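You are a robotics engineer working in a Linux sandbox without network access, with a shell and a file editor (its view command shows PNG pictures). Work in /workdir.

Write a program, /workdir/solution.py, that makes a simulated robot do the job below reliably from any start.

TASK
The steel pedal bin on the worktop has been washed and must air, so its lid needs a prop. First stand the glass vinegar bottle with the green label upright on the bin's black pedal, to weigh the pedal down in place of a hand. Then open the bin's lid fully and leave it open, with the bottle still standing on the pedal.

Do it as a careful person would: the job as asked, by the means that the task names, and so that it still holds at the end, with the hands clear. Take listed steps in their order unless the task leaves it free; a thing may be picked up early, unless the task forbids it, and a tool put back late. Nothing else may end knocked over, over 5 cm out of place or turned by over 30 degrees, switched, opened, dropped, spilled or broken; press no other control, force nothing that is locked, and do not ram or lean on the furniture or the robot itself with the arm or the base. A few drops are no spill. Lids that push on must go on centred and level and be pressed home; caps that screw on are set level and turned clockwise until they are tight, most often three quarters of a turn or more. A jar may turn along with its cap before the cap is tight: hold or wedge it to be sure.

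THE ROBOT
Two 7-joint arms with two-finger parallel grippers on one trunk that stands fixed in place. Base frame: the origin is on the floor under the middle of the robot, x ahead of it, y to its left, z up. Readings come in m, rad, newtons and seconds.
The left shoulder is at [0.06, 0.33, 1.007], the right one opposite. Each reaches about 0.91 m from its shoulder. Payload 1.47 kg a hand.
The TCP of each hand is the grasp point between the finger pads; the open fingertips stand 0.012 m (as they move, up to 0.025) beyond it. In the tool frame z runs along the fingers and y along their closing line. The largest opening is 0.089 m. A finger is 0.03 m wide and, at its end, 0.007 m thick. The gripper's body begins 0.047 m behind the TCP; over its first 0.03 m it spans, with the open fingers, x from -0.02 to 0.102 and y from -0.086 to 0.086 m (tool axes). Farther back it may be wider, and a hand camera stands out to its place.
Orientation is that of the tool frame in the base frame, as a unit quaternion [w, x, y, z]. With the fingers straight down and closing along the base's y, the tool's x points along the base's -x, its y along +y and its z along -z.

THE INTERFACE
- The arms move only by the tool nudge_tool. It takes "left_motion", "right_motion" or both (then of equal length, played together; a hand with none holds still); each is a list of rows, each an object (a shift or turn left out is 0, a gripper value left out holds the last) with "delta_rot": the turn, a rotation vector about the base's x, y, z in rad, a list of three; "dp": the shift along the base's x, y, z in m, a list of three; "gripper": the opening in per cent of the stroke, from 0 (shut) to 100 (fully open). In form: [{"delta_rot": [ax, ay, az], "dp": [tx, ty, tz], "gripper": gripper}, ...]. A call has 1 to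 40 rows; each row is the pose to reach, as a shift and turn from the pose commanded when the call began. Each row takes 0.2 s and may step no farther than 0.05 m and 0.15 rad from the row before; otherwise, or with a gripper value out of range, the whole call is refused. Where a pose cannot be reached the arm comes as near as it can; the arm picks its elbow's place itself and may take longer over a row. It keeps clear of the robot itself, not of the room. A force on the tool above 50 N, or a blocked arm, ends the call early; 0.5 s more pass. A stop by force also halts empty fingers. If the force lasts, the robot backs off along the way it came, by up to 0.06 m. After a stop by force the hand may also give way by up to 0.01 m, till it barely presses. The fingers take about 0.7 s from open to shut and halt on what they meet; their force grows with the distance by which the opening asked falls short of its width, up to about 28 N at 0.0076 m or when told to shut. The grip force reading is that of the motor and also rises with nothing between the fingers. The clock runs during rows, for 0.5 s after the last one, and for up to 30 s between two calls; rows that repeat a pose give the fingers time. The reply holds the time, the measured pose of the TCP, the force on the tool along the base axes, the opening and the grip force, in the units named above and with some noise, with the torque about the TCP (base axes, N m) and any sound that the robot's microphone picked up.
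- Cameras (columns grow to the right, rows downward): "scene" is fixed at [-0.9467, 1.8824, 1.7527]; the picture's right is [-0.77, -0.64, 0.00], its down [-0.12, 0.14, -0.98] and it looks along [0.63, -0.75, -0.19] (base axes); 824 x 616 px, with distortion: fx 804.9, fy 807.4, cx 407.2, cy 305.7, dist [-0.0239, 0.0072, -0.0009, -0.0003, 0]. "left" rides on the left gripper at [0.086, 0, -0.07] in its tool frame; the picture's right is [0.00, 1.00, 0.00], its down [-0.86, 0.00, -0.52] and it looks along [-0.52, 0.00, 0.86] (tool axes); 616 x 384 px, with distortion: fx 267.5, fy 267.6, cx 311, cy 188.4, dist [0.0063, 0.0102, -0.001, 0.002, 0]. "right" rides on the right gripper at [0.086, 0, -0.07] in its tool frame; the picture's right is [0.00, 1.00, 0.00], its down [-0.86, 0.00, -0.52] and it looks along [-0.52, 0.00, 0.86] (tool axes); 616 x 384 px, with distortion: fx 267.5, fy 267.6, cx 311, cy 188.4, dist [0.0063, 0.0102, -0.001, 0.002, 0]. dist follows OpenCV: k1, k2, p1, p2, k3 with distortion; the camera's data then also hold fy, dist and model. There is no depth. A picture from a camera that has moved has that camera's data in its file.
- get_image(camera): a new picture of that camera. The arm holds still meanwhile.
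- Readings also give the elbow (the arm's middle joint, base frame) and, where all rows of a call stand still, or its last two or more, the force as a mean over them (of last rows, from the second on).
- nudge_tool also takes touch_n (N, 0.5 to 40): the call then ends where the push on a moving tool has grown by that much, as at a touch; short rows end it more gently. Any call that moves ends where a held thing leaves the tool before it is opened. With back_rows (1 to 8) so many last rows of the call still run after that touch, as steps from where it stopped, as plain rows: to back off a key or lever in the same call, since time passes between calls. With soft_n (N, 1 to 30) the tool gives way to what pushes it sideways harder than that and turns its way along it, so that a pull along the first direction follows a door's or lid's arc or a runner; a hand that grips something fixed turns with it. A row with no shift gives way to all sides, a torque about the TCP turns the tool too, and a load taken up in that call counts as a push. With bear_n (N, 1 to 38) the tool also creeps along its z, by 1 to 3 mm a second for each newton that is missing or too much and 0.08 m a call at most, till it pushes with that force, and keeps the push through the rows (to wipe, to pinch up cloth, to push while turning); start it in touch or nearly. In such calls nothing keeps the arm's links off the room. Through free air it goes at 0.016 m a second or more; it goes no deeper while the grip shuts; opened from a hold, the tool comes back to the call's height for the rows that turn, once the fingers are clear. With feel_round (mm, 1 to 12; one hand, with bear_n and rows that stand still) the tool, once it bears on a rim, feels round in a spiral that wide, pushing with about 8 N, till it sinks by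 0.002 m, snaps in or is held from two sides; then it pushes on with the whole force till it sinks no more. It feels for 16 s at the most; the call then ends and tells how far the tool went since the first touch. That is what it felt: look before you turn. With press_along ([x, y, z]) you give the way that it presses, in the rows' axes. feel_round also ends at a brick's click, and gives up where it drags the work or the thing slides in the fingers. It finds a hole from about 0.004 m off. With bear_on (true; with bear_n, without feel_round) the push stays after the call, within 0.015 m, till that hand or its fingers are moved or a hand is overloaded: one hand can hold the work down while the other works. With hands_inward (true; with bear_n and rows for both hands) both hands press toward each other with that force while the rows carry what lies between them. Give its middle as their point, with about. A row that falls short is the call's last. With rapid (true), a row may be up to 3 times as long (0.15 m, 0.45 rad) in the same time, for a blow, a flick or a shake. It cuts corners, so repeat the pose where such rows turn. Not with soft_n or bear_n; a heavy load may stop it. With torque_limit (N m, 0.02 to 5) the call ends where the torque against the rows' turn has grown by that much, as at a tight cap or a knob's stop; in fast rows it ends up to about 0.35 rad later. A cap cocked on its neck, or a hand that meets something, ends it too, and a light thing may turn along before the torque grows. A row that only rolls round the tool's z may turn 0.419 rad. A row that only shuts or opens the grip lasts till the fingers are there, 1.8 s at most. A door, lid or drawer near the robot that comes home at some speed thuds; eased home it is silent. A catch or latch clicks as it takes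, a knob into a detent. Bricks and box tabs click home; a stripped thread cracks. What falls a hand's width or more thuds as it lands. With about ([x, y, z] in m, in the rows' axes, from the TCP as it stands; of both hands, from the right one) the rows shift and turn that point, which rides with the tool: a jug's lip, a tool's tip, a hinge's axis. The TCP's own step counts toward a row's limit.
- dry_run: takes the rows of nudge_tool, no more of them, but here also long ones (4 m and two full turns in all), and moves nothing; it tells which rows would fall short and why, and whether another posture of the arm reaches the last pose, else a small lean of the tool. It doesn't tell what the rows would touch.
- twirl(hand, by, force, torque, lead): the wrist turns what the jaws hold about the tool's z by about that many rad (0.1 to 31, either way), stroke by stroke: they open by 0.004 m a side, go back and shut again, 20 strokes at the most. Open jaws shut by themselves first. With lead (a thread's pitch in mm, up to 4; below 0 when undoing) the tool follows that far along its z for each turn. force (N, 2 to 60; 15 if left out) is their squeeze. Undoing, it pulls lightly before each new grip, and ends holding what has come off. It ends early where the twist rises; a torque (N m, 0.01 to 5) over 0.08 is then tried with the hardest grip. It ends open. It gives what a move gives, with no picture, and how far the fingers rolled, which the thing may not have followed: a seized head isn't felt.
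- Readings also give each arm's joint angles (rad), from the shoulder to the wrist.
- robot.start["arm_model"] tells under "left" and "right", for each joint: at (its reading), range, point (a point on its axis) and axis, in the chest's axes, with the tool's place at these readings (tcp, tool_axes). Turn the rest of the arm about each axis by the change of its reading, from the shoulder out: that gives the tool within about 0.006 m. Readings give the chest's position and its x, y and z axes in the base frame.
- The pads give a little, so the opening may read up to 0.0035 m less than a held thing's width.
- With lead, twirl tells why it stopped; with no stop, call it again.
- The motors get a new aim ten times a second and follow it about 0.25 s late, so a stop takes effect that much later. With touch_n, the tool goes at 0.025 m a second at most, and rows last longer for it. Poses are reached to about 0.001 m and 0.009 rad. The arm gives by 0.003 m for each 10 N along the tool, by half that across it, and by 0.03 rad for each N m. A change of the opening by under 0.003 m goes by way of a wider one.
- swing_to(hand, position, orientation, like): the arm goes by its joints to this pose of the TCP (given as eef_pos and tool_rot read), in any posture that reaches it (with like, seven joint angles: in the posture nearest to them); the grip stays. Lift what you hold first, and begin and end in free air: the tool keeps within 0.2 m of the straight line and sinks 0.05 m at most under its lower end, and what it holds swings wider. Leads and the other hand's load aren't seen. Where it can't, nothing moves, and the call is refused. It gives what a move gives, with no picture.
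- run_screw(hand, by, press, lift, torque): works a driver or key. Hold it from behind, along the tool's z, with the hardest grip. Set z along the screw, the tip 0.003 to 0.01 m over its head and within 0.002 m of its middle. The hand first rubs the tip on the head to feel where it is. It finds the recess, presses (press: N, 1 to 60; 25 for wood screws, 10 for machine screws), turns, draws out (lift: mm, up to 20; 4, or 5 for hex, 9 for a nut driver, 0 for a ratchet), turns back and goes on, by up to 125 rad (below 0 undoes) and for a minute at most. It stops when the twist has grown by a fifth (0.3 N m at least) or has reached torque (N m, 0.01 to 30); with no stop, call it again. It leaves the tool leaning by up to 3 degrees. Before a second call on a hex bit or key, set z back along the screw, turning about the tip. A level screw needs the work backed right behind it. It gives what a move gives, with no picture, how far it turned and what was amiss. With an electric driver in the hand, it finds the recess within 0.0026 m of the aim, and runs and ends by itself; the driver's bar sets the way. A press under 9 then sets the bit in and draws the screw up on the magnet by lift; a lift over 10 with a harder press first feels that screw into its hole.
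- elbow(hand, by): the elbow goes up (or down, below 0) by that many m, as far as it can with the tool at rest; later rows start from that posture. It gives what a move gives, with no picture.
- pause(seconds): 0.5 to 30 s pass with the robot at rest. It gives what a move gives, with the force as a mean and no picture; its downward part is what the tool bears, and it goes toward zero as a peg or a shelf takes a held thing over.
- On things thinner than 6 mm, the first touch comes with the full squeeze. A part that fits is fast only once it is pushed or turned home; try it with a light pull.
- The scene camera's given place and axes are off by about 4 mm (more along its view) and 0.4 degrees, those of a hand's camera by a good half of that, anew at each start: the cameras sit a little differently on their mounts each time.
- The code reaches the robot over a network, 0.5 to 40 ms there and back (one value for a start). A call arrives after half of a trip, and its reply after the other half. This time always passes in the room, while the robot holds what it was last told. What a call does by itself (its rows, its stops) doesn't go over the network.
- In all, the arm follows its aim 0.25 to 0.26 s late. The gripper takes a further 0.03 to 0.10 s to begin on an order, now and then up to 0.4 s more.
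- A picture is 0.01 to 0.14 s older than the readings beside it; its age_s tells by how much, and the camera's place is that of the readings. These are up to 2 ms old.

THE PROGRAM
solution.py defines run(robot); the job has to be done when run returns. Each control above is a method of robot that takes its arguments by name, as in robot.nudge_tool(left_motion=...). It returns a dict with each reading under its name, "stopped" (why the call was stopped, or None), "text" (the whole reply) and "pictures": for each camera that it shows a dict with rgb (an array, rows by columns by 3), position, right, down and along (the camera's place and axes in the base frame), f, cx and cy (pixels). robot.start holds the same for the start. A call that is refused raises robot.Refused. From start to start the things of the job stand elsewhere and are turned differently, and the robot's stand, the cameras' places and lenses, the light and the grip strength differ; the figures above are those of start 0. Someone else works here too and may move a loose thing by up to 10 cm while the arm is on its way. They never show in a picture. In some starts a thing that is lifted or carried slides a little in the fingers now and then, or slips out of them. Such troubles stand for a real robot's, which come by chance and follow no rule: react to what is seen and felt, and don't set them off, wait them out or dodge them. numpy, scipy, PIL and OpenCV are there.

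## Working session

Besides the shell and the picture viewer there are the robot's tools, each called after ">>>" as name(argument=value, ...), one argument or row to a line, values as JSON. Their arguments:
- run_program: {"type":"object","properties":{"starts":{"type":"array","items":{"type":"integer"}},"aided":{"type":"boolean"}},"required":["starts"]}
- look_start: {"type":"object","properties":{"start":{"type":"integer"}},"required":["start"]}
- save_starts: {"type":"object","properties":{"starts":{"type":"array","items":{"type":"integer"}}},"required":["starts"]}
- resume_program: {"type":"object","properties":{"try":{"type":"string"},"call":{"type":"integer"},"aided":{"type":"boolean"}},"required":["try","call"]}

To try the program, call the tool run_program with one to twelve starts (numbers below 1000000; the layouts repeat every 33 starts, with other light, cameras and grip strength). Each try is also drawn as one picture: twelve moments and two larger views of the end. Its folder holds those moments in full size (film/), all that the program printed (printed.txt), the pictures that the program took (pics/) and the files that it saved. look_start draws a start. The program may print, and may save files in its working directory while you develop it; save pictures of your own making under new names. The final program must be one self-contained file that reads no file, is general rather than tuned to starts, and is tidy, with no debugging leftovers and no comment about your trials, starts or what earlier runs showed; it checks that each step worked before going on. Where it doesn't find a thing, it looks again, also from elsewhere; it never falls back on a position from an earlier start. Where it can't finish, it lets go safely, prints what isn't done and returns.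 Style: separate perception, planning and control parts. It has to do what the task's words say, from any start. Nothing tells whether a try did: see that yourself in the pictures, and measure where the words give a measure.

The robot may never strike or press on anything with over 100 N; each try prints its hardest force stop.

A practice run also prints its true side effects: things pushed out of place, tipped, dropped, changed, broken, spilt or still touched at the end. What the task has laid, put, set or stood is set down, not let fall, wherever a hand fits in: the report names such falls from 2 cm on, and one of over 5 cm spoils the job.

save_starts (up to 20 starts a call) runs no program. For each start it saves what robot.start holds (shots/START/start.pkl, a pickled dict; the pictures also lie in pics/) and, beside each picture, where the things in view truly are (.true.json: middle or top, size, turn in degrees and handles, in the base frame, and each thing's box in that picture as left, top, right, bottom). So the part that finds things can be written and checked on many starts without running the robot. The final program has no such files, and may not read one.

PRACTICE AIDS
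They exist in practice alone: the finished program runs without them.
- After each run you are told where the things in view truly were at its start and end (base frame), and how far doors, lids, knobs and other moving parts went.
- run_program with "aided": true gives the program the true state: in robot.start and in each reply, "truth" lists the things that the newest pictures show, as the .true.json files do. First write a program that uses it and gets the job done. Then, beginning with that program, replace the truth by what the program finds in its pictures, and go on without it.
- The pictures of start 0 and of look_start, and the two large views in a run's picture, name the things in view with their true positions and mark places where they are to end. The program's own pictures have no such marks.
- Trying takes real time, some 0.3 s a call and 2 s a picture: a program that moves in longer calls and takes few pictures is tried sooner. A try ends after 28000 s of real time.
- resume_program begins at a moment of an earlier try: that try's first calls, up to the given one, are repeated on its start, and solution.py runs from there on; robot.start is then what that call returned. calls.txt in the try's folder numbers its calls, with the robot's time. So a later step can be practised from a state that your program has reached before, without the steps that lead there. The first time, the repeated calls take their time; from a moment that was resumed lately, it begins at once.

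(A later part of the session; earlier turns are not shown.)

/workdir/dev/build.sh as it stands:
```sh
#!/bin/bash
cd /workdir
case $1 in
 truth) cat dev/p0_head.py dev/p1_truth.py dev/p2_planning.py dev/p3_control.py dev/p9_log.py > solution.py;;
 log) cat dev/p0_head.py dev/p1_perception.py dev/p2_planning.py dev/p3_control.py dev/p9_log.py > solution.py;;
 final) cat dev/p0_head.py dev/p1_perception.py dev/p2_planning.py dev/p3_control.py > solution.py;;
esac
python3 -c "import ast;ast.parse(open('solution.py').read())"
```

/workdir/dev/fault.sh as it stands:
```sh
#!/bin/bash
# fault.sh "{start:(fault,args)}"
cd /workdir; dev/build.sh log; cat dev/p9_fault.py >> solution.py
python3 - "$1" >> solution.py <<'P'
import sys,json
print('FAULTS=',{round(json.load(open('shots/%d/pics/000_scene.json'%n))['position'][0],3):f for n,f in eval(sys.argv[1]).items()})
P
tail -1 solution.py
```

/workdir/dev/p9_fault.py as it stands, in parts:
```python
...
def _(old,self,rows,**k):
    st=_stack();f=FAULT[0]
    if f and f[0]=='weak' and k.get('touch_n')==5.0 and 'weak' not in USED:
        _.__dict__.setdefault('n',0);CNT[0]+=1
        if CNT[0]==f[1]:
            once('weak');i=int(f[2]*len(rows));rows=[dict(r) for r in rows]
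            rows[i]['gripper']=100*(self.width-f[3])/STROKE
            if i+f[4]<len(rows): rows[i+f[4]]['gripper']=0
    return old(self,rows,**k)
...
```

```bash
cd /workdir; cat dev/p3_control.py
```

```text
# ======================================================================================
# Control
# ======================================================================================

ROWS_PER_CALL = 37
LEAST_WEIGHT = 4.0  # N; a hand that bears less does not carry the bottle
MOST_SLIDE = 0.008  # a bottle that has slid farther in the fingers is taken anew
FARTHEST_OUT = 0.156  # a bottle farther from the wall would topple off the sunk pedal
LID_SEEN_OPEN = np.radians(85)
ATTEMPTS = 8


class Setback(Exception):
    """The bottle or the bin is no longer where the plan has it."""


class Body:
    """The robot: its latest readings, its arms and its cameras."""

    def __init__(self, robot):
        self.robot, self.reading = robot, robot.start
        self.arms = {side: Arm(self, side) for side in SIDES}

    def call(self, control, **arguments):
        """Run a control; return why it ended early, if it did."""
        self.reading = getattr(self.robot, control)(**arguments)
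        return self.reading["stopped"]

    def silhouette(self):
        return np.vstack([MAST] + [arm.silhouette() for arm in self.arms.values()])

    def view(self, camera, *in_the_way):
        picture = self.robot.get_image(camera=camera)["pictures"][camera]
        return View(picture, np.vstack([self.silhouette(), *in_the_way]))

    def first_views(self):
        return [View(picture, self.silhouette()) for picture in self.robot.start["pictures"].values()]


class Arm:
    """Motions of one arm, given as poses in the base frame."""

    def __init__(self, body, side):
        self.body, self.side = body, side
        self.chain = Chain(side, body.reading)
        self.home, self.home_spheres = self.pose, self.spheres()
        position, orientation = self.home
        camera = body.reading["pictures"][side]
        self.mount = (camera["position"] - position) @ orientation, camera["along"] @ orientation

    def read(self, name):
        return np.array(self.body.reading[f"{self.side}_{name}"], float)

    @property
    def pose(self):
        return self.read("eef_pos"), Rotation.from_quat(np.roll(self.read("tool_rot"), -1)).as_matrix()

    @property
    def joints(self):
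        return self.read("joint angles")

    @property
    def width(self):
        return float(self.read("gripper_width"))

    @property
    def load(self):
        return -self.read("contact_force")[2]

    @property
    def parked(self):
        return np.linalg.norm(self.pose[0] - self.home[0]) < 0.01

    def spheres(self):
        return np.column_stack([self.chain.spheres(self.joints[None], self.width)[0], SPHERE_RADIUS])

    def silhouette(self):
        """Spheres round what the arm hides from a camera, closely fitted at the fingers."""
        position, orientation = self.pose
        fingers = np.vstack([(FINGER_SPHERES + [0, self.width / 2, 0, 0]) * [1, sense, 1, 1] for sense in (1, -1)])
        fingers[:, :3] = position + fingers[:, :3] @ orientation.T
        return np.vstack([self.spheres()[~IS_FINGER], fingers])

    def look(self, *in_the_way):
        return self.body.view(self.side, *in_the_way)

    def nudge(self, rows, **limits):
        return self.body.call("nudge_tool", **{f"{self.side}_motion": rows}, **limits)

    def shift(self, offset, count=1, spin=np.zeros(3), **limits):
        """Shift and turn the tool from where it was last sent, and let it come to rest."""
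        shares = list(np.linspace(0, 1, count + 1)[1:]) + [1, 1, 1]
        rows = [{"dp": (share * offset).tolist(), "delta_rot": (share * spin).tolist()} for share in shares]
        return self.nudge(rows, **limits)

    def follow(self, poses, stride=0.02, spin=0.07, **limits):
        """Lead the tool through these poses; return why it stopped early, if it did."""
        path = [self.pose]
        for pose in poses:
            distance = np.linalg.norm(pose[0] - path[-1][0])
            angle = np.linalg.norm(turn_vector(pose[1] @ path[-1][1].T))
            path += blend(path[-1], pose, int(max(distance / stride, angle / spin)) + 1)
        for first in range(0, len(path) - 1, ROWS_PER_CALL):
            origin, *part = path[first:first + ROWS_PER_CALL + 1]
            rows = [{"dp": (position - origin[0]).tolist(), "delta_rot": turn_vector(orientation @ origin[1].T).tolist()}
                    for position, orientation in part]
            stopped = self.nudge(rows + rows[-1:] * 3, **limits)
            if stopped:
                return stopped
        return None

    def retrace(self, poses, **options):
        """Go back along poses that the tool has followed part of the way."""
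        reached = np.argmin([np.linalg.norm(position - self.pose[0]) for position, _ in poses])
        self.follow(poses[reached::-1], **options)

    def reach(self, pose, tolerance=0.0015, **options):
        """Go to a pose and correct what is left; tell whether the tool got there."""
        for _ in range(3):
            if self.follow([pose], **options):
                return False
            if np.linalg.norm(self.pose[0] - pose[0]) < tolerance:
                break
        return np.linalg.norm(self.pose[0] - pose[0]) < 0.005

    def grip(self, opening):
        self.nudge([{"gripper": 100 * opening / STROKE}] * 6)

    def travel(self, plan):
        """Go along a plan's route; tell whether the arm came to stand as planned."""
        if self.follow(plan.route, stride=0.035, spin=0.11):
            return False
        for _ in range(3 if plan.moves_elbow else 0):
            rise = float(np.diff(self.chain.elbow_height(np.array([self.joints, plan.posture])))[0])
            if abs(rise) < 0.004 or self.body.call("elbow", hand=self.side, by=rise):
                break
        return np.abs(self.joints - plan.posture).max() < 0.25


class Hold:
    """The bottle in a hand: how it hangs there, and how it is carried and set down."""

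    def __init__(self, arm, foot):
        self.arm = arm
        position, orientation = arm.pose
        self.taken = Bottle((foot + CAP_MIDDLE * UP - position) @ orientation, UP @ orientation)
        self.hanging = self.taken  # both in the tool frame

    def in_base(self, bottle):
        position, orientation = self.arm.pose
        return Bottle(position + orientation @ bottle.cap, orientation @ bottle.axis)

    @property
    def bottle(self):
        return self.in_base(self.hanging)

    @property
    def gripped(self):
        return self.arm.width > 1.2 * CAP_RADIUS

    @property
    def borne(self):
        return self.gripped and self.arm.load > LEAST_WEIGHT

    def corrected(self, pose):
        """The tool's pose that puts the bottle where a grasp as planned would have it."""
        position, orientation = pose
        cap = position + (CAP_MIDDLE - GRIP_HEIGHT) * orientation @ self.taken.axis
        orientation = orientation @ turn(np.cross(self.hanging.axis, self.taken.axis))
        return cap - orientation @ self.hanging.cap, orientation

    def carry(self, poses, **options):
        path = [self.arm.pose] + [self.corrected(pose) for pose in poses]
        stopped = self.arm.follow(path[1:], **options)
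        if not self.borne:
            raise Setback("the hand no longer bears the bottle")
        if stopped:
            self.arm.retrace(path, stride=0.012)
            raise Setback("the carried bottle was jolted")

    def watch(self, most_slide=MOST_SLIDE):
        """See how the bottle has slid in the fingers; return the view."""
        view = self.arm.look(self.bottle.spheres)
        seen = fit_held_bottle(view, self.in_base(replace(self.hanging, cap=self.taken.cap)))
        if seen is not None:
            position, orientation = self.arm.pose
            self.hanging = replace(self.hanging, cap=(seen.cap - position) @ orientation)
        NOTE('slide', 1000 * (self.hanging.cap - self.taken.cap) @ self.taken.axis)
        if (self.taken.cap - self.hanging.cap) @ self.taken.axis > most_slide:
            raise Setback("the bottle has slid in the fingers")
        return view

    def plumb(self):
        """Feel, from the torque of its weight, whether the freely hanging bottle has swung in the fingers."""
        weights, torques = [], []
        for _ in range(6):
            weights.append(self.arm.load)
            torques.append(self.arm.read("wrist_torque"))
            position, orientation = self.arm.pose
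            lever = (self.bottle.cap - position) * [1, 1, 0]
            lever += np.cross(UP, np.mean(torques, 0)) / np.mean(weights)
            axis = unit(lever + (CAP_MIDDLE - MASS_MIDDLE) * UP) @ orientation
            NOTE('plumb', np.degrees(np.cross(axis, self.hanging.axis)))
            if np.linalg.norm(axis - self.hanging.axis) < np.radians(2.5):
                return
            self.arm.body.call("pause", seconds=0.5)
        self.hanging = replace(self.hanging, axis=axis)

    def set_down(self, swing=np.zeros(3)):
        """Lower the bottle until its weight is borne, swinging it on by this turn; tell whether it stands."""
        for _ in range(4):
            if not self.borne or self.arm.shift(-0.021 * UP, 36, swing, touch_n=4.0):
                break
            swing = np.zeros(3)
        for _ in range(8):
            if not self.borne:
                return True
            self.arm.shift(-0.0007 * UP)
        return False

    def set_against_wall(self, bin_):
        """Swing the foot in against the bin's wall, where the cap gives in the fingers, and slide it down."""
        swing = FOOT_SWING * bin_.axes[:, 1]
        self.arm.shift(np.zeros(3), 10, swing)
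        return self.set_down(swing / 2)


class Job:
    """The steps of the job, with their checks."""

    def __init__(self, robot):
        self.body = Body(robot)
        self.arms = list(self.body.arms.values())
        self.bin = None
        self.bottle = None  # its foot, where it last stood
        self.surveyed = False
        self.hold = None
        self.weighted = False
        self.lid = 0.0

    # ---------------------------------------------------------------------- getting there

    def nearest_arms(self, point):
        return sorted(self.arms, key=lambda arm: np.linalg.norm(arm.chain.shoulder - point))

    def other(self, arm):
        return next(other for other in self.arms if other is not arm)

    def best_plan(self, arm, options, openings=None, parked=False, **changes):
        """The arm's best plan, or None; changes tell how the room differs while it does an option."""
        others = np.vstack([MAST, self.other(arm).home_spheres if parked else self.other(arm).spheres()])
        room = Room(self.bin, others, arm.chain.shoulder, self.surveyed, self.bottle, self.lid)
        return plan_motion(arm.chain, arm.joints, arm.width, room, options, replace(room, **changes),
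                           openings or [arm.width])

    def take_up(self, arm, options, openings=None, **changes):
        """Bring the arm to the beginning of its best option; return that option's settings, or None."""
        for _ in range(3):
            plan = self.best_plan(arm, options, openings, **changes)
            if plan is None or arm.travel(plan):
                return plan and plan.settings
        return None

    def engage(self, options_for, openings, **changes):
        """Let the arm that is better placed take up a step, with the other out of its way."""
        options = {arm: options_for(arm) for arm in self.arms}
        plans = {arm: self.best_plan(arm, options[arm], openings, True, **changes) for arm in self.arms}
        for arm in sorted((arm for arm in plans if plans[arm]), key=lambda arm: plans[arm].cost):
            other = self.other(arm)
            if not other.parked:
                self.take_up(other, [Option(other.home, [other.home])])
            elif arm.travel(plans[arm]):
                return arm, plans[arm].settings
            settings = self.take_up(arm, options[arm], openings, **changes)
            if settings:
                return arm, settings
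        return None

    # ---------------------------------------------------------------------- looking

    def look_at(self, target, centre, azimuth, distances):
        """A hand's view of target from round about centre, or None if no hand gets there."""
        for arm in self.nearest_arms(centre + distances[0] * heading(azimuth)):
            if self.take_up(arm, look_options(arm.mount, target, centre, azimuth, distances)):
                return arm.look()
        return None

    def measure_bin(self, view, known):
        """Take the bin's pose from a close view; a known bin need not show its pedal. Tell whether that worked."""
        seen = fit_bin(view, self.bin.foot) or known and track_bin(view, known)
        self.bin = seen or self.bin
        return bool(seen)

    def survey_bin(self, views):
        """Look closely at the likeliest place of the bin, and at the next if it is not there; return that view."""
        known = self.bin
        places = grid(known.foot, 0.15, 0.01) if known else places_in_reach([arm.chain.shoulder for arm in self.arms])
        scores = np.zeros(len(places))
        for swing in (0, 0.7, -0.7) * 3:
            scores += bin_evidence(views, places)
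            place = places[scores.argmax()]
            NOTE('place', place, scores[peaks(places, scores, 0.08, 2)])
            self.bin = known or Bin(place, bearing(self.nearest_arms(place)[0].chain.shoulder - place))
            self.bin = replace(self.bin, foot=place)
            azimuth = self.bin.front + swing
            view = self.look_at(place + 0.1 * heading(azimuth) + 0.17 * UP, place, azimuth, (0.38, 0.44, 0.33))
            if view and self.measure_bin(view, known):
                return view
            scores[np.linalg.norm(places - place, axis=1) < 0.1] -= 30
            views = [view or self.body.view("scene")]
        raise Failure("the bin and its pedal were not found")

    def survey(self, views):
        """Find the bin, then look along the worktop on both sides of it until the bottle is seen."""
        self.surveyed = False
        views = [self.survey_bin(views)]
        for side in (0.15, 0.4, -0.15, -0.4, 0.0, 0.3):
            place = self.bin.to_base([0.08, side, 0])
            view = self.look_at(place + 0.14 * UP, place, self.bin.front, (0.3, 0.36, 0.24))
            if view is None:
                continue
            if abs(side) < 0.2:
                self.measure_bin(view, self.bin)
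            views = [views[-1], view]
            foot = find_bottle(views, self.bin)
            if foot is not None:
                self.bottle, self.surveyed = foot, True
                return
        raise Failure("no standing bottle was found")

    def measure_wall(self, view):
        """Take the bin's place from the camera that also sees the held bottle."""
        before, seen = self.bin, track_bin(view, self.bin)
        self.bin = seen or before
        if seen is None or np.linalg.norm(seen.foot - before.foot) > 0.018:
            raise Setback("the bin is not where it was")

    # ---------------------------------------------------------------------- the bottle

    def plan_carry(self):
        for to_pedal in (True, False):
            chosen = self.engage(lambda arm: carry_options(self.bin, self.bottle, arm.chain.shoulder, to_pedal),
                                 CARRY_OPENINGS, bottle=None)
            if chosen:
                return chosen
        raise Failure("no arm can bring the bottle to the pedal")

    def close_in(self, arm, carry):
        """Lead the open fingers round the cap, watching it; tell whether they got there with all in place."""
        planned, sightings = self.bottle, []
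        for back, leeway in ((0.07, 0.02), (0.035, 0.014), (0.0, 0.009)):
            view = arm.look()
            seen = fit_bottle(view, Bottle(self.bottle + CAP_MIDDLE * UP), leeway / 2)
            if seen is None:
                return False
            sightings.append((view.eye, seen.cap))
            expected, self.bottle = self.bottle, standing_at(planned, sightings)
            NOTE('sight', 1000 * (self.bottle - expected))
            if np.linalg.norm(self.bottle - expected) > leeway:
                return False
            if back == 0 and bin_has_moved([view, self.body.view("scene")], self.bin):
                return False
            if not arm.reach(carry.grasp(self.bottle, back), stride=0.012):
                return False
        return True

    def pick(self, arm, carry):
        before = arm.pose
        arm.grip(APPROACH_OPENING)
        if self.close_in(arm, carry):
            arm.grip(0)
            if abs(arm.width - 2 * CAP_RADIUS) < 0.006:
                self.hold = Hold(arm, self.bottle)
                return
            arm.grip(APPROACH_OPENING)
        arm.follow([before])
        raise Setback("the cap was not where it had been seen, or the bin had moved")

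    def bring(self, carry):
        """Carry the held bottle to its place and stand it there."""
        hold, start = self.hold, self.bottle
        hold.carry([carry.grasp(start + CARRY_LIFT * UP)], stride=0.005)
        hold.watch()
        hold.carry(carry.transfer(self.bin, start), touch_n=5.0)
        if not on_pedal(self.bin, start):
            hold.watch()
            hold.plumb()
            if bin_has_moved([self.body.view("scene")], self.bin):
                raise Setback("the bin has moved")
        if carry.to_pedal:
            hold.carry([carry.raised(self.bin, start), carry.holding(self.bin, BEFORE_WALL, HOVER_LIFT)], touch_n=5.0)
            self.measure_wall(hold.watch(HOVER_LIFT))
            hold.carry([carry.holding(self.bin, OVER_PEDAL, HOVER_LIFT)], stride=0.004)
        else:
            hold.carry([carry.holding(self.bin, BESIDE_PEDAL, CARRY_LIFT)])
        if not (hold.set_against_wall(self.bin) if carry.to_pedal else hold.set_down()):
            raise Setback("nothing was felt under the bottle")
        self.bottle = self.bin.to_base(carry.flanked(AT_WALL if carry.to_pedal else BESIDE_PEDAL))
        self.release()

    def release(self):
        arm, self.hold = self.hold.arm, None
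        arm.grip(RELEASE_OPENING)
        arm.follow([backed_off(arm.pose, RETREAT)], stride=0.012)

    def let_go(self):
        """Stand a held bottle on the worktop, clear of the pedal, and draw the hand back."""
        hold = self.hold
        if hold is None:
            return
        if hold.gripped:
            hold.arm.follow(way_off_pedal(self.bin, hold.bottle.foot, hold.arm.pose), stride=0.008)
        if hold.borne:
            hold.plumb()
            hold.set_down(np.cross(hold.bottle.axis, UP))
        self.bottle = hold.bottle.foot
        self.release()

    def stands_at_wall(self, view, leeway):
        self.bin = track_bin(view, self.bin) or self.bin
        foot = bottle_on_pedal(view, self.bin, self.bin.to_local(self.bottle))
        NOTE('stands', foot)
        return foot is not None and foot[0] < FARTHEST_OUT + leeway and abs(foot[1]) < 0.03

    def weigh_pedal(self):
        leeway = 0.0
        for _ in range(ATTEMPTS):
            arm, carry = self.plan_carry()
            try:
                self.pick(arm, carry)
                self.bring(carry)
                if carry.to_pedal:
                    self.weighted = self.stands_at_wall(arm.look(), leeway)
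                    leeway += 0.001
            except Setback as setback:
                print(f"Looking again: {setback}.")
                self.let_go()
            if self.weighted:
                return
            self.survey([arm.look(), self.body.view("scene")])
        raise Failure("the bottle would not stand on the pedal")

    # ---------------------------------------------------------------------- the lid

    def plan_opening(self, from_shut):
        options = opening_options(self.bin, from_shut)
        chosen = self.engage(lambda arm: options, [0.0] * len(options[0].poses), lid=None)
        if not chosen:
            raise Failure("no arm can reach the lid")
        chosen[0].grip(0)
        return chosen

    def get_under_tab(self, arm, opening):
        """Feel for the wall under the tab; tell whether the fingertips are in place there."""
        arm.reach(opening.under_tab(self.bin, 0.004))
        if not arm.shift(-0.026 * self.bin.axes[:, 0], 36, touch_n=2.0):
            return False
        position, orientation = arm.pose
        gap = np.linalg.norm(self.bin.to_local(position + FINGERTIP @ orientation.T)[:, :2], axis=1).min() - BIN_RADIUS
        NOTE('gap', gap)
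        self.bin = replace(self.bin, foot=self.bin.to_base([gap, 0, 0]))
        return arm.reach(opening.under_tab(self.bin), stride=0.005)

    def raise_lid(self, arm, opening):
        """Raise the lid by its tab until the bottle holds it; if it resists, lower it again. Tell whether it rose."""
        if self.get_under_tab(arm, opening):
            arc = opening.raising(self.bin, 0, LID_RELEASED, 21)
            if not arm.follow(arc, stride=0.005, touch_n=8.0):
                self.body.call("pause", seconds=1.5)
                return True
            arm.retrace([opening.under_tab(self.bin)] + arc, stride=0.005)
        arm.follow([opening.under_tab(self.bin, 0.08)])
        return False

    def push_lid(self, arm, opening):
        """Push the raised lid on until its stop is felt, and draw the hand back."""
        arm.follow(opening.pushing(self.bin, LID_RELEASED - 0.05, LID_RELEASED - 0.05, 1), stride=0.012)
        if not arm.follow(opening.pushing(self.bin, LID_RELEASED, LID_NEARLY_OPEN, 7), stride=0.004, touch_n=3.0):
            arm.follow(opening.pushing(self.bin, LID_NEARLY_OPEN, LID_OVERTRAVEL, 2), stride=0.0007, touch_n=1.5)
        arm.follow([opening.withdrawn(self.bin)])

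    def inspect(self, arm):
        """Stand back to see how far the lid is open and that the bottle is still on the pedal."""
        views = [arm.look(), self.body.view("scene")]
        place = self.bin.to_local(self.bottle)
        for swing in (0, 0.6, -0.6):
            view = self.look_at(self.bin.to_base([0.05, 0, 0.25]), self.bin.foot, self.bin.front + swing,
                                (0.42, 0.48, 0.36))
            if view is None:
                continue
            views.append(view)
            self.bin = track_bin(view, self.bin) or self.bin
            self.lid = lid_angle(views, self.bin)
            sunk = PEDAL_TRAVEL * min(1, self.lid / LID_RELEASED)
            self.weighted = bottle_on_pedal(view, self.bin, place, sunk) is not None
            NOTE('end', bottle_on_pedal(view, self.bin, place, sunk))
            if self.weighted:
                return
        raise Failure("the bottle is no longer seen on the pedal")

    def open_lid(self):
        for _ in range(4):
            from_shut = self.lid < LID_RELEASED / 2
            arm, opening = self.plan_opening(from_shut)
            if not from_shut or self.raise_lid(arm, opening):
                self.push_lid(arm, opening)
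                self.lid = LID_OPEN
            self.inspect(arm)
            if self.lid > LID_SEEN_OPEN:
                return
        raise Failure("the lid would not stay fully open")


def run(robot):
    job = Job(robot)
    try:
        job.survey(job.body.first_views())
        job.weigh_pedal()
        job.open_lid()
        print("Done: the bottle stands on the pedal and the lid is fully open.")
    except (Failure, robot.Refused) as reason:
        job.let_go()
        missing = "the lid is not fully open" if job.weighted else "the bottle does not prop the lid open"
        print(f"Not done: {missing} ({reason}).")
```

```bash
cd /workdir; sed -i "s/_.__dict__.setdefault('n',0);//" dev/p9_fault.py; cat dev/p9_log.py; ls shots | tr '\n' ' '; dev/fault.sh "{37:('weak',1,.4,.0008,99),38:('weak',1,.5,-.004,2),39:('weak',2,.5,-.004,2),40:('weak',2,.7,.0008,99),41:('bin2',.03,.04),42:('bin2',-.02,-.06),43:('place',.15,.2),55:('none',),44:('weak',2,.9,-.004,2)}"; cat dev/lg.sh
```

```text
import json,sys,time,traceback,pickle
np.set_printoptions(precision=4,suppress=True,linewidth=200)
if 'TRUE' not in globals(): TRUE={}
LOG=[];JOB=[]
def _note(r):
    for t in r.get('truth',[]) or []:
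        if t['name']=='lid' and (abs(t['size'][0]-.032)>.002 or abs(t['size'][2]-.018)>.003): continue
        if t['name']=='condiment bottle' and abs(t['size'][2]-.233)>.003: continue
        TRUE[t['name']]=t
def _stack(): return '>'.join(f.name for f in traceback.extract_stack()[:-2] if f.name in STEPS)
STEPS={'survey','close_in','watch','plumb','get_under_tab','find_bin_roughly','survey_bin','find_bottle','plan_carry','pick','release','bring','check','creep_to_wall','lower','straighten','plan_opening','raise_lid','push_lid','open_lid','weigh_pedal','make_way','travel','look_at','grip','carry','reach','torque','scan','let_go','inspect','set_down','set_against_wall','regain','confirm'}
def _tb():
    p=TRUE['pedal'];f=unit((np.array(p['centre'])-p['pivot'])*[1,1,0])
    a=bearing(np.cross(p['axis'],UP)*np.sign(np.cross(p['axis'],UP)@f))
    return Bin(np.array(p['pivot'])*[1,1,0]+.095*heading(a)+[0,0,.914],a)
def _state():
    try:
        t=TRUE['condiment bottle'];B=_tb()
        return 'B %s tilt %s cap %s bin %s lid %s'%(B.to_local(t['centre']).round(4),t['tilt'],B.to_local(TRUE.get('lid',t)['centre']).round(4),B.foot[:2].round(3),TRUE['pedal bin lid']['now'])
    except Exception: return ''
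class Spy:
    def __init__(s,robot):
        s.r=robot;s.start=robot.start;s.Refused=robot.Refused;s.n=0;s.last=robot.start;_note(robot.start);s.f=open('log.txt','w')
        pickle.dump({k:v for k,v in robot.start.items() if k!='pictures'},open('start.pkl','wb'))
    def __getattr__(s,name):
        def f(**kw):
            s.n+=1;t0=time.process_time()
            try: r=getattr(s.r,name)(**kw)
            except s.Refused as e:
                print(s.n,name,'REFUSED',_stack(),e,file=s.f,flush=True);s.n-=1;raise
            _note(r)
            if name=='get_image':
                LOG.append(dict(n=s.n,camera=kw['camera'],step=_stack(),truth=r.get('truth'),known=dict(TRUE),reading={k:v for k,v in s.last.items() if k not in('pictures','truth','text','arm_model')}))
                json.dump(LOG,open('views.json','w'),default=lambda o:o.tolist())
                print(s.n,'IMG',kw['camera'],_stack(),_state(),file=s.f,flush=True)
            else:
                s.last=r
                h=kw.get('hand') or next((x for x in SIDES if x+'_motion' in kw),None) or getattr(s,'h','left');s.h=h
                print(s.n,'t%.0f'%r['time_s'],name[:5],h[0],_stack(),'p',r[h+'_eef_pos'],'F',r[h+'_contact_force'],'T',r[h+'_wrist_torque'],'w',r[h+'_gripper_width'],'q',(np.round(r[h+'_joint angles'],2).tolist() if name!='pause' else ''),(('like',np.round(kw['like'],2).tolist(),'MISS '+r['text'][:200] if np.abs(np.array(kw['like'])-r[h+'_joint angles']).max()>.1 else '') if name=='swing_to' else ''),_state(),('STOP '+r['stopped'][:90]) if r['stopped'] else '',file=s.f,flush=True)
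            return r
        return f
_travel=Arm.travel
def travel(self,plan):
    ok=_travel(self,plan);print('   PLAN',self.side,'cost %.2f rise %.2f dev %.2f'%(plan.cost,plan.moves_elbow,np.abs(self.joints-plan.posture).max()),plan.settings if not isinstance(plan.settings,tuple) else '',file=SPY.f,flush=True);return ok
Arm.travel=travel
def NOTE(*a): print('     ..',*[np.round(x,4 if np.abs(x).max()<1.5 else 1) if isinstance(x,(np.ndarray,float)) else x for x in a],file=SPY.f,flush=True)
_run=run
def run(robot):
    global SPY
    SPY=Spy(robot)
    try: _run(SPY)
    finally: print(SPY.n,'calls; cpu %.0f'%time.process_time(),_state())
0 1 10 101 11 112 12 13 131 14 15 16 17 18 19 2 20 21 22 23 24 25 26 27 28 29 3 30 31 32 33 34 35 36 37 38 39 4 40 41 42 43 44 45 46 47 48 49 5 50 51 52 53 54 55 56 57 58 59 6 60 61 62 63 64 65 68 7 79 8 89 9 98 FAULTS= {-0.252: ('weak', 1, 0.4, 0.0008, 99), -0.081: ('weak', 1, 0.5, -0.004, 2), 1.257: ('weak', 2, 0.5, -0.004, 2), 0.076: ('weak', 2, 0.7, 0.0008, 99), 0.066: ('bin2', 0.03, 0.04), -0.116: ('bin2', -0.02, -0.06), -0.298: ('place', 0.15, 0.2), -0.873: ('none',), 0.933: ('weak', 2, 0.9, -0.004, 2)}
sed 's/weigh_pedal>//; s/open_lid>//; s/ bin \[[^]]*\]//; s/stopped in row \([0-9]*\) ([a-z]* hand): \(.\{25\}\).*/r\1 \2/; s/  */ /g; s/, / /g; s/ nudge / /; s/ cap \[[^]]*\]//' $1 | if [ -z "$Q" ]; then sed 's/ q \[[^]]*\]//'; else cat; fi
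```

>>> run_program(
  starts=[37,38,39,40,41,42,43,44,55],
  aided=true,
)

```text
start 37: the program ran to its end; ended at 194 s after 69 calls; force stops 0; side effects: none; picture: runs/020_start37/film.png
truly, at the start (base frame, m): condiment bottle middle [0.698, 0.245, 1.03], turned 51.0 degrees; pedal middle [0.382, 0.453, 0.953], turned to -0.0 degrees (shut 0.0, open 6.0); pedal bin lid middle [0.487, 0.558, 1.277], turned to -0.0 degrees (shut 0.0, open 94.0); pedal bin middle [0.488, 0.559, 1.086], turned -45.0 degrees; lid middle [0.698, 0.245, 1.141], turned 51.0 degrees
truly, at the end (base frame, m): condiment bottle middle [0.382, 0.431, 1.046], turned 55.0 degrees; pedal middle [0.383, 0.454, 0.925], turned to 6.5 degrees (shut 0.0, open 6.0); pedal bin lid middle [0.593, 0.663, 1.388], turned to 94.0 degrees (shut 0.0, open 94.0); lid middle [0.373, 0.422, 1.156], turned 55.0 degrees
truly, parts that move: pedal turns from 0 (shut) to 6 (open) degrees: -0 at the start, -0 to 6.5 on the way, 6.5 at the end; pedal bin lid turns from 0 (shut) to 94 (open) degrees: -0 at the start, -0 to 94 on the way, 94 at the end; middle drawer slides from 0 (shut) to 380 (open) mm: 0 at the start, 0 to 0 on the way, 0 at the end; plate cupboard door turns from 0 (shut) to 92 (open) degrees: 0 at the start, 0 to 0 on the way, 0 at the end
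FAULT ('weak', 1, 0.4, 0.0008, 99)
Looking again: the hand no longer bears the bottle.
Done: the bottle stands on the pedal and the lid is fully open.
69 calls; cpu 41 B [0.1652 0.0156 0.132 ] tilt 7 cap [0.1779 0.0156 0.242 ] bin [0.488 0.559] lid 94.0

start 38: the program ran to its end; ended at 197 s after 73 calls; force stops 0; side effects: none; picture: runs/020_start38/film.png
truly, at the start (base frame, m): condiment bottle middle [0.834, 0.141, 1.03], turned -85.0 degrees; pedal middle [0.523, 0.382, 0.953], turned to -0.0 degrees (shut 0.0, open 6.0); pedal bin lid middle [0.629, 0.487, 1.277], turned to -0.0 degrees (shut 0.0, open 94.0); pedal bin middle [0.629, 0.488, 1.086], turned -45.0 degrees
truly, at the end (base frame, m): condiment bottle middle [0.526, 0.358, 1.046], turned -32.0 degrees; pedal middle [0.524, 0.383, 0.925], turned to 6.5 degrees (shut 0.0, open 6.0); pedal bin lid middle [0.734, 0.593, 1.388], turned to 94.0 degrees (shut 0.0, open 94.0); lid middle [0.517, 0.349, 1.156], turned -32.0 degrees
truly, parts that move: pedal turns from 0 (shut) to 6 (open) degrees: -0 at the start, -0 to 6.5 on the way, 6.5 at the end; pedal bin lid turns from 0 (shut) to 94 (open) degrees: -0 at the start, -0 to 94 on the way, 94 at the end; middle drawer slides from 0 (shut) to 380 (open) mm: 0 at the start, 0 to 0 on the way, 0 at the end; plate cupboard door turns from 0 (shut) to 92 (open) degrees: 0 at the start, 0 to 0 on the way, 0 at the end
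FAULT ('weak', 1, 0.5, -0.004, 2)
Looking again: the hand no longer bears the bottle.
Done: the bottle stands on the pedal and the lid is fully open.
73 calls; cpu 41 B [0.1652 0.0184 0.132 ] tilt 7 cap [0.1779 0.0184 0.242 ] bin [0.63  0.488] lid 94.0

start 39: the program ran to its end; ended at 149 s after 49 calls; force stops 0; side effects: vinegar bottle tipped; vinegar bottle was dropped, not set down; picture: runs/020_start39/film.png
truly, at the start (base frame, m): condiment bottle middle [0.791, 0.507, 1.03], turned -7.0 degrees; pedal middle [0.4, 0.54, 0.953], turned to -0.0 degrees (shut 0.0, open 6.0); pedal bin lid middle [0.4, 0.689, 1.277], turned to -0.0 degrees (shut 0.0, open 94.0); pedal bin middle [0.4, 0.69, 1.086], turned 0.0 degrees
truly, at the end (base frame, m): condiment bottle middle [0.609, 0.472, 0.946], turned 71.0 degrees; pedal middle [0.4, 0.54, 0.953], turned to -0.0 degrees (shut 0.0, open 6.0); pedal bin lid middle [0.4, 0.689, 1.277], turned to -0.0 degrees (shut 0.0, open 94.0); pedal bin middle [0.4, 0.69, 1.086], turned 0.0 degrees
truly, parts that move: pedal turns from 0 (shut) to 6 (open) degrees: -0 at the start, -0 to -0 on the way, -0 at the end; pedal bin lid turns from 0 (shut) to 94 (open) degrees: -0 at the start, -0 to -0 on the way, -0 at the end; middle drawer slides from 0 (shut) to 380 (open) mm: 0 at the start, 0 to 0 on the way, 0 at the end
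FAULT ('weak', 2, 0.5, -0.004, 2)
Looking again: the hand no longer bears the bottle.
Looking again: the cap was not where it had been seen, or the bin had moved.
Not done: the bottle does not prop the lid open (no standing bottle was found).
49 calls; cpu 41 B [0.218 0.209 0.032] tilt 90 cap [0.255 0.314 0.031] bin [0.4  0.69] lid -0.0

start 40: the program ran to its end; ended at 213 s after 74 calls; force stops 0; side effects: none; picture: runs/020_start40/film.png
truly, at the start (base frame, m): condiment bottle middle [0.823, -0.175, 1.03], turned -95.0 degrees; pedal middle [0.523, 0.099, 0.953], turned to -0.0 degrees (shut 0.0, open 6.0); pedal bin lid middle [0.629, 0.204, 1.277], turned to -0.0 degrees (shut 0.0, open 94.0); fork middle [0.509, 0.474, 0.925], turned 123.0 degrees; pedal bin middle [0.629, 0.205, 1.086], turned -45.0 degrees
truly, at the end (base frame, m): condiment bottle middle [0.523, 0.078, 1.046], turned -69.0 degrees; pedal middle [0.524, 0.1, 0.925], turned to 6.5 degrees (shut 0.0, open 6.0); pedal bin lid middle [0.734, 0.31, 1.388], turned to 94.0 degrees (shut 0.0, open 94.0); lid middle [0.515, 0.069, 1.156], turned -69.0 degrees
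truly, parts that move: pedal turns from 0 (shut) to 6 (open) degrees: -0 at the start, -0 to 6.5 on the way, 6.5 at the end; pedal bin lid turns from 0 (shut) to 94 (open) degrees: -0 at the start, -0 to 94 on the way, 94 at the end; plate cupboard door turns from 0 (shut) to 92 (open) degrees: 0 at the start, 0 to 0 on the way, 0 at the end
FAULT ('weak', 2, 0.7, 0.0008, 99)
Looking again: the hand no longer bears the bottle.
Done: the bottle stands on the pedal and the lid is fully open.
74 calls; cpu 42 B [0.1652 0.0141 0.132 ] tilt 7 cap [0.1772 0.0148 0.242 ] bin [0.63  0.205] lid 94.0

start 41: the program ran to its end; ended at 216 s after 77 calls; force stops 0; side effects: none; picture: runs/020_start41/film.png
truly, at the start (base frame, m): condiment bottle middle [0.722, 0.149, 1.03], turned -152.0 degrees; pedal middle [0.453, 0.382, 0.953], turned to -0.0 degrees (shut 0.0, open 6.0); pedal bin lid middle [0.558, 0.487, 1.277], turned to -0.0 degrees (shut 0.0, open 94.0); pedal bin middle [0.559, 0.488, 1.086], turned -45.0 degrees; lid middle [0.722, 0.149, 1.141], turned -152.0 degrees
truly, at the end (base frame, m): condiment bottle middle [0.451, 0.361, 1.046], turned -101.0 degrees; pedal middle [0.453, 0.383, 0.925], turned to 6.5 degrees (shut 0.0, open 6.0); pedal bin lid middle [0.663, 0.593, 1.388], turned to 94.0 degrees (shut 0.0, open 94.0); lid middle [0.442, 0.353, 1.156], turned -101.0 degrees
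truly, parts that move: pedal turns from 0 (shut) to 6 (open) degrees: -0 at the start, -0 to 6.5 on the way, 6.5 at the end; pedal bin lid turns from 0 (shut) to 94 (open) degrees: -0 at the start, -0 to 94 on the way, 94 at the end; middle drawer slides from 0 (shut) to 380 (open) mm: 0 at the start, 0 to 0 on the way, 0 at the end; plate cupboard door turns from 0 (shut) to 92 (open) degrees: 0 at the start, 0 to 0 on the way, 0 at the end
FAULT ('bin2', 0.03, 0.04)
Looking again: the bin is not where it was.
Done: the bottle stands on the pedal and the lid is fully open.
77 calls; cpu 45 B [0.1659 0.0134 0.132 ] tilt 7 cap [0.1779 0.0127 0.242 ] bin [0.559 0.488] lid 94.0

start 42: the program ran to its end; ended at 209 s after 73 calls; force stops 0; side effects: none; picture: runs/020_start42/film.png
truly, at the start (base frame, m): condiment bottle middle [0.653, 0.446, 1.03], turned -159.0 degrees; pedal middle [0.453, 0.523, 0.953], turned to -0.0 degrees (shut 0.0, open 6.0); pedal bin lid middle [0.558, 0.629, 1.277], turned to -0.0 degrees (shut 0.0, open 94.0); lid middle [0.653, 0.446, 1.141], turned -159.0 degrees; pedal bin middle [0.559, 0.629, 1.086], turned -45.0 degrees
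truly, at the end (base frame, m): condiment bottle middle [0.451, 0.504, 1.046], turned -159.0 degrees; pedal middle [0.454, 0.524, 0.925], turned to 6.5 degrees (shut 0.0, open 6.0); pedal bin lid middle [0.663, 0.735, 1.388], turned to 94.0 degrees (shut 0.0, open 94.0); lid middle [0.442, 0.495, 1.156], turned -159.0 degrees
truly, parts that move: pedal turns from 0 (shut) to 6 (open) degrees: -0 at the start, -0 to 6.5 on the way, 6.5 at the end; pedal bin lid turns from 0 (shut) to 94 (open) degrees: -0 at the start, -0 to 94 on the way, 94 at the end; middle drawer slides from 0 (shut) to 380 (open) mm: 0 at the start, 0 to 0 on the way, 0 at the end; plate cupboard door turns from 0 (shut) to 92 (open) degrees: 0 at the start, 0 to 0 on the way, 0 at the end
FAULT ('bin2', -0.02, -0.06)
Looking again: the carried bottle was jolted.
Done: the bottle stands on the pedal and the lid is fully open.
73 calls; cpu 40 B [0.1653 0.0109 0.132 ] tilt 7 cap [0.178  0.0108 0.242 ] bin [0.559 0.629] lid 94.0

start 43: the program ran to its end; ended at 155 s after 46 calls; force stops 0; side effects: none; picture: runs/020_start43/film.png
truly, at the start (base frame, m): condiment bottle middle [0.274, -0.812, 1.03], turned 48.0 degrees; pedal middle [0.453, -0.453, 0.953], turned to -0.0 degrees (shut 0.0, open 6.0); pedal bin lid middle [0.558, -0.558, 1.277], turned to -0.0 degrees (shut 0.0, open 94.0); pedal bin middle [0.559, -0.559, 1.086], turned -135.0 degrees
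truly, at the end (base frame, m): condiment bottle middle [0.426, -0.461, 1.046], turned 58.0 degrees; pedal middle [0.453, -0.454, 0.925], turned to 6.5 degrees (shut 0.0, open 6.0); pedal bin lid middle [0.663, -0.663, 1.388], turned to 94.0 degrees (shut 0.0, open 94.0); lid middle [0.417, -0.452, 1.156], turned 58.0 degrees
truly, parts that move: pedal turns from 0 (shut) to 6 (open) degrees: -0 at the start, -0 to 6.5 on the way, 6.5 at the end; pedal bin lid turns from 0 (shut) to 94 (open) degrees: -0 at the start, -0 to 94 on the way, 94 at the end; middle drawer slides from 0 (shut) to 380 (open) mm: 0 at the start, 0 to 0 on the way, 0 at the end; plate cupboard door turns from 0 (shut) to 92 (open) degrees: 0 at the start, 0 to 0 on the way, 0 at the end
FAULT ('place', 0.15, 0.2)
Done: the bottle stands on the pedal and the lid is fully open.
46 calls; cpu 31 B [0.1631 0.0247 0.132 ] tilt 7 cap [0.1758 0.0247 0.242 ] bin [ 0.559 -0.559] lid 94.0

start 44: the program ran to its end; ended at 212 s after 71 calls; force stops 0; side effects: vinegar bottle tipped; vinegar bottle was dropped, not set down; picture: runs/020_start44/film.png
truly, at the start (base frame, m): condiment bottle middle [0.259, 0.811, 1.03], turned 13.0 degrees; pedal middle [0.05, 0.69, 0.953], turned to -0.0 degrees (shut 0.0, open 6.0); pedal bin lid middle [0.05, 0.839, 1.277], turned to -0.0 degrees (shut 0.0, open 94.0); lid middle [0.259, 0.811, 1.141], turned 13.0 degrees; pedal bin middle [0.05, 0.84, 1.086], turned 0.0 degrees
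truly, at the end (base frame, m): condiment bottle middle [0.217, 0.643, 0.947], turned 77.0 degrees; pedal middle [0.05, 0.69, 0.953], turned to -0.0 degrees (shut 0.0, open 6.0); pedal bin lid middle [0.05, 0.839, 1.277], turned to -0.0 degrees (shut 0.0, open 94.0); lid middle [0.326, 0.618, 0.947], turned 77.0 degrees
truly, parts that move: pedal turns from 0 (shut) to 6 (open) degrees: -0 at the start, -0 to 0.1 on the way, -0 at the end; pedal bin lid turns from 0 (shut) to 94 (open) degrees: -0 at the start, -0 to 0.8 on the way, -0 at the end; middle drawer slides from 0 (shut) to 380 (open) mm: 0 at the start, 0 to 0 on the way, 0 at the end
FAULT ('weak', 2, 0.9, -0.004, 2)
Looking again: the hand no longer bears the bottle.
Looking again: the cap was not where it had been seen, or the bin had moved.
Looking again: the cap was not where it had been seen, or the bin had moved.
Looking again: the cap was not where it had been seen, or the bin had moved.
Not done: the bottle does not prop the lid open (no arm can bring the bottle to the pedal).
71 calls; cpu 72 B [0.197 0.167 0.033] tilt 90 cap [0.222 0.276 0.033] bin [0.05 0.84] lid -0.0

start 55: the program ran to its end; ended at 187 s after 60 calls; force stops 0; side effects: none; picture: runs/020_start55/film.png
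truly, at the start (base frame, m): condiment bottle middle [0.596, 0.48, 1.03], turned -65.0 degrees; pedal middle [0.382, 0.523, 0.953], turned to -0.0 degrees (shut 0.0, open 6.0); pedal bin lid middle [0.487, 0.629, 1.277], turned to -0.0 degrees (shut 0.0, open 94.0); pedal bin middle [0.488, 0.629, 1.086], turned -45.0 degrees; fork middle [0.368, 0.898, 0.925], turned 123.0 degrees
truly, at the end (base frame, m): condiment bottle middle [0.379, 0.504, 1.046], turned -67.0 degrees; pedal middle [0.383, 0.524, 0.925], turned to 6.5 degrees (shut 0.0, open 6.0); pedal bin lid middle [0.593, 0.734, 1.388], turned to 94.0 degrees (shut 0.0, open 94.0); lid middle [0.37, 0.495, 1.156], turned -67.0 degrees
truly, parts that move: pedal turns from 0 (shut) to 6 (open) degrees: -0 at the start, -0 to 6.5 on the way, 6.5 at the end; pedal bin lid turns from 0 (shut) to 94 (open) degrees: -0 at the start, -0 to 94 on the way, 94 at the end; middle drawer slides from 0 (shut) to 380 (open) mm: 0 at the start, 0 to 0 on the way, 0 at the end; plate cupboard door turns from 0 (shut) to 92 (open) degrees: 0 at the start, 0 to 0 on the way, 0 at the end
Done: the bottle stands on the pedal and the lid is fully open.
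60 calls; cpu 39 B [0.1659 0.012  0.132 ] tilt 7 cap [0.1787 0.012  0.242 ] bin [0.488 0.63 ] lid 94.0
```

```bash
cd /workdir; dev/lg.sh runs/020_start39/log.txt | tail -62 | cut -c1-260
```

```text
 PLAN left cost 0.78 rise 0.00 dev 0.03 
31 IMG left survey>look_at B [0.218 0.209 0.032] tilt 90 lid -0.0
 .. fitbin 88/147
 .. yaw [29.7 11.6]
 .. fb 14/40 13/80
 .. fb 23/39 25/80
32 t94 l plan_carry>travel>travel p [0.1144 0.7392 1.2414] F [1.0 -0.3 -0.6] T [-0.02 0.02 -0.03] w 0.0534 B [0.218 0.209 0.032] tilt 90 lid -0.0 
 PLAN left cost 1.99 rise 0.00 dev 0.06 Carry(pitch=np.float64(0.8726646259971648) pick_yaw=np.float64(1.7567629229248665) swivel=np.float64(-0.1895360557781367) flank=-1 to_pedal=True)
33 t96 l pick>grip p [0.1134 0.7396 1.2415] F [0.6 0.3 0.1] T [-0.01 0.0 -0.01] w 0.0664 B [0.218 0.209 0.032] tilt 90 lid -0.0 
34 IMG left pick>close_in B [0.218 0.209 0.032] tilt 90 lid -0.0
 .. fb 0/40 5/52
35 t98 l pick p [0.1147 0.7398 1.2417] F [0.1 0.1 0.0] T [0.0 -0.01 0.03] w 0.0664 B [0.218 0.209 0.032] tilt 90 lid -0.0 
36 IMG left weigh_pedal B [0.218 0.209 0.032] tilt 90 lid -0.0
37 IMG scene weigh_pedal B [0.218 0.209 0.032] tilt 90 lid -0.0
 .. place [0.3932 0.6834 0.9114] [78.1 31.8]
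38 t106 l survey>survey_bin>look_at>travel>travel p [0.332 0.411 1.3143] F [-0.3 -0.3 -0.2] T [0.01 -0.01 -0.02] w 0.0664 B [0.218 0.209 0.032] tilt 90 lid -0.0 
 PLAN left cost 1.18 rise 0.00 dev 0.01 
39 IMG left survey>survey_bin>look_at B [0.218 0.209 0.032] tilt 90 lid -0.0
 .. fitbin 79/133
 .. yaw [31.2 12.6]
40 t112 l survey>look_at>travel>travel p [0.4553 0.4369 1.3117] F [-0.3 0.2 -0.1] T [-0.03 0.01 0.02] w 0.0664 B [0.218 0.209 0.032] tilt 90 lid -0.0 
 PLAN left cost 0.80 rise 0.00 dev 0.01 
41 IMG left survey>look_at B [0.218 0.209 0.032] tilt 90 lid -0.0
 .. fitbin 90/145
 .. yaw [26.3 11.1]
 .. fb 19/39 15/80
42 t120 l survey>look_at>travel>travel p [0.2527 0.413 1.312] F [-0.1 0.3 0.4] T [0.01 0.01 0.0] w 0.0664 B [0.218 0.209 0.032] tilt 90 lid -0.0 
 PLAN left cost 0.06 rise 0.00 dev 0.01 
43 IMG left survey>look_at B [0.218 0.209 0.032] tilt 90 lid -0.0
 .. fitbin 96/141
 .. yaw [28.6 13.6]
 .. fb 11/34 14/80
 .. fb 12/39 15/80
 .. fb 13/39 11/80
 .. fb 10/39 10/79
 .. fb 12/39 13/80
44 t130 l survey>look_at>travel>travel p [0.0028 0.517 1.3107] F [0.6 0.9 0.5] T [0.01 0.01 0.0] w 0.0664 B [0.218 0.209 0.032] tilt 90 lid -0.0 
45 t135 l survey>look_at>travel>travel p [-0.0967 0.4389 1.3096] F [0.0 -0.6 -0.2] T [0.01 0.0 -0.01] w 0.0664 B [0.218 0.209 0.032] tilt 90 lid -0.0 
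 PLAN left cost 1.28 rise 0.00 dev 0.05 
46 IMG left survey>look_at B [0.218 0.209 0.032] tilt 90 lid -0.0
 .. fb 11/40 12/80
 .. fb 10/39 10/80
 .. fb 12/40 12/80
 .. fb 11/34 14/80
 .. fb 12/39 15/80
 .. fb 13/39 11/80
 .. fb 10/39 10/79
 .. fb 12/39 13/80
47 t144 l survey>look_at>travel>travel p [0.1861 0.5099 1.3594] F [0.3 0.5 0.7] T [0.01 -0.01 -0.01] w 0.0664 B [0.218 0.209 0.032] tilt 90 lid -0.0 
48 t149 l survey>look_at>travel>travel p [0.3999 0.4123 1.3113] F [0.7 -0.8 0.1] T [-0.03 0.0 0.01] w 0.0664 B [0.218 0.209 0.032] tilt 90 lid -0.0 
 PLAN left cost 0.45 rise 0.00 dev 0.02 
49 IMG left survey>look_at B [0.218 0.209 0.032] tilt 90 lid -0.0
 .. fitbin 65/109
 .. yaw [34. 9.3]
 .. fb 15/40 13/80
 .. fb 20/39 22/76
 .. fb 14/40 14/80
 .. fb 14/40 12/80
 .. fb 10/40 14/80
 .. fb 14/39 14/80
 .. fb 4/39 8/80
 .. fb 12/40 12/80
```

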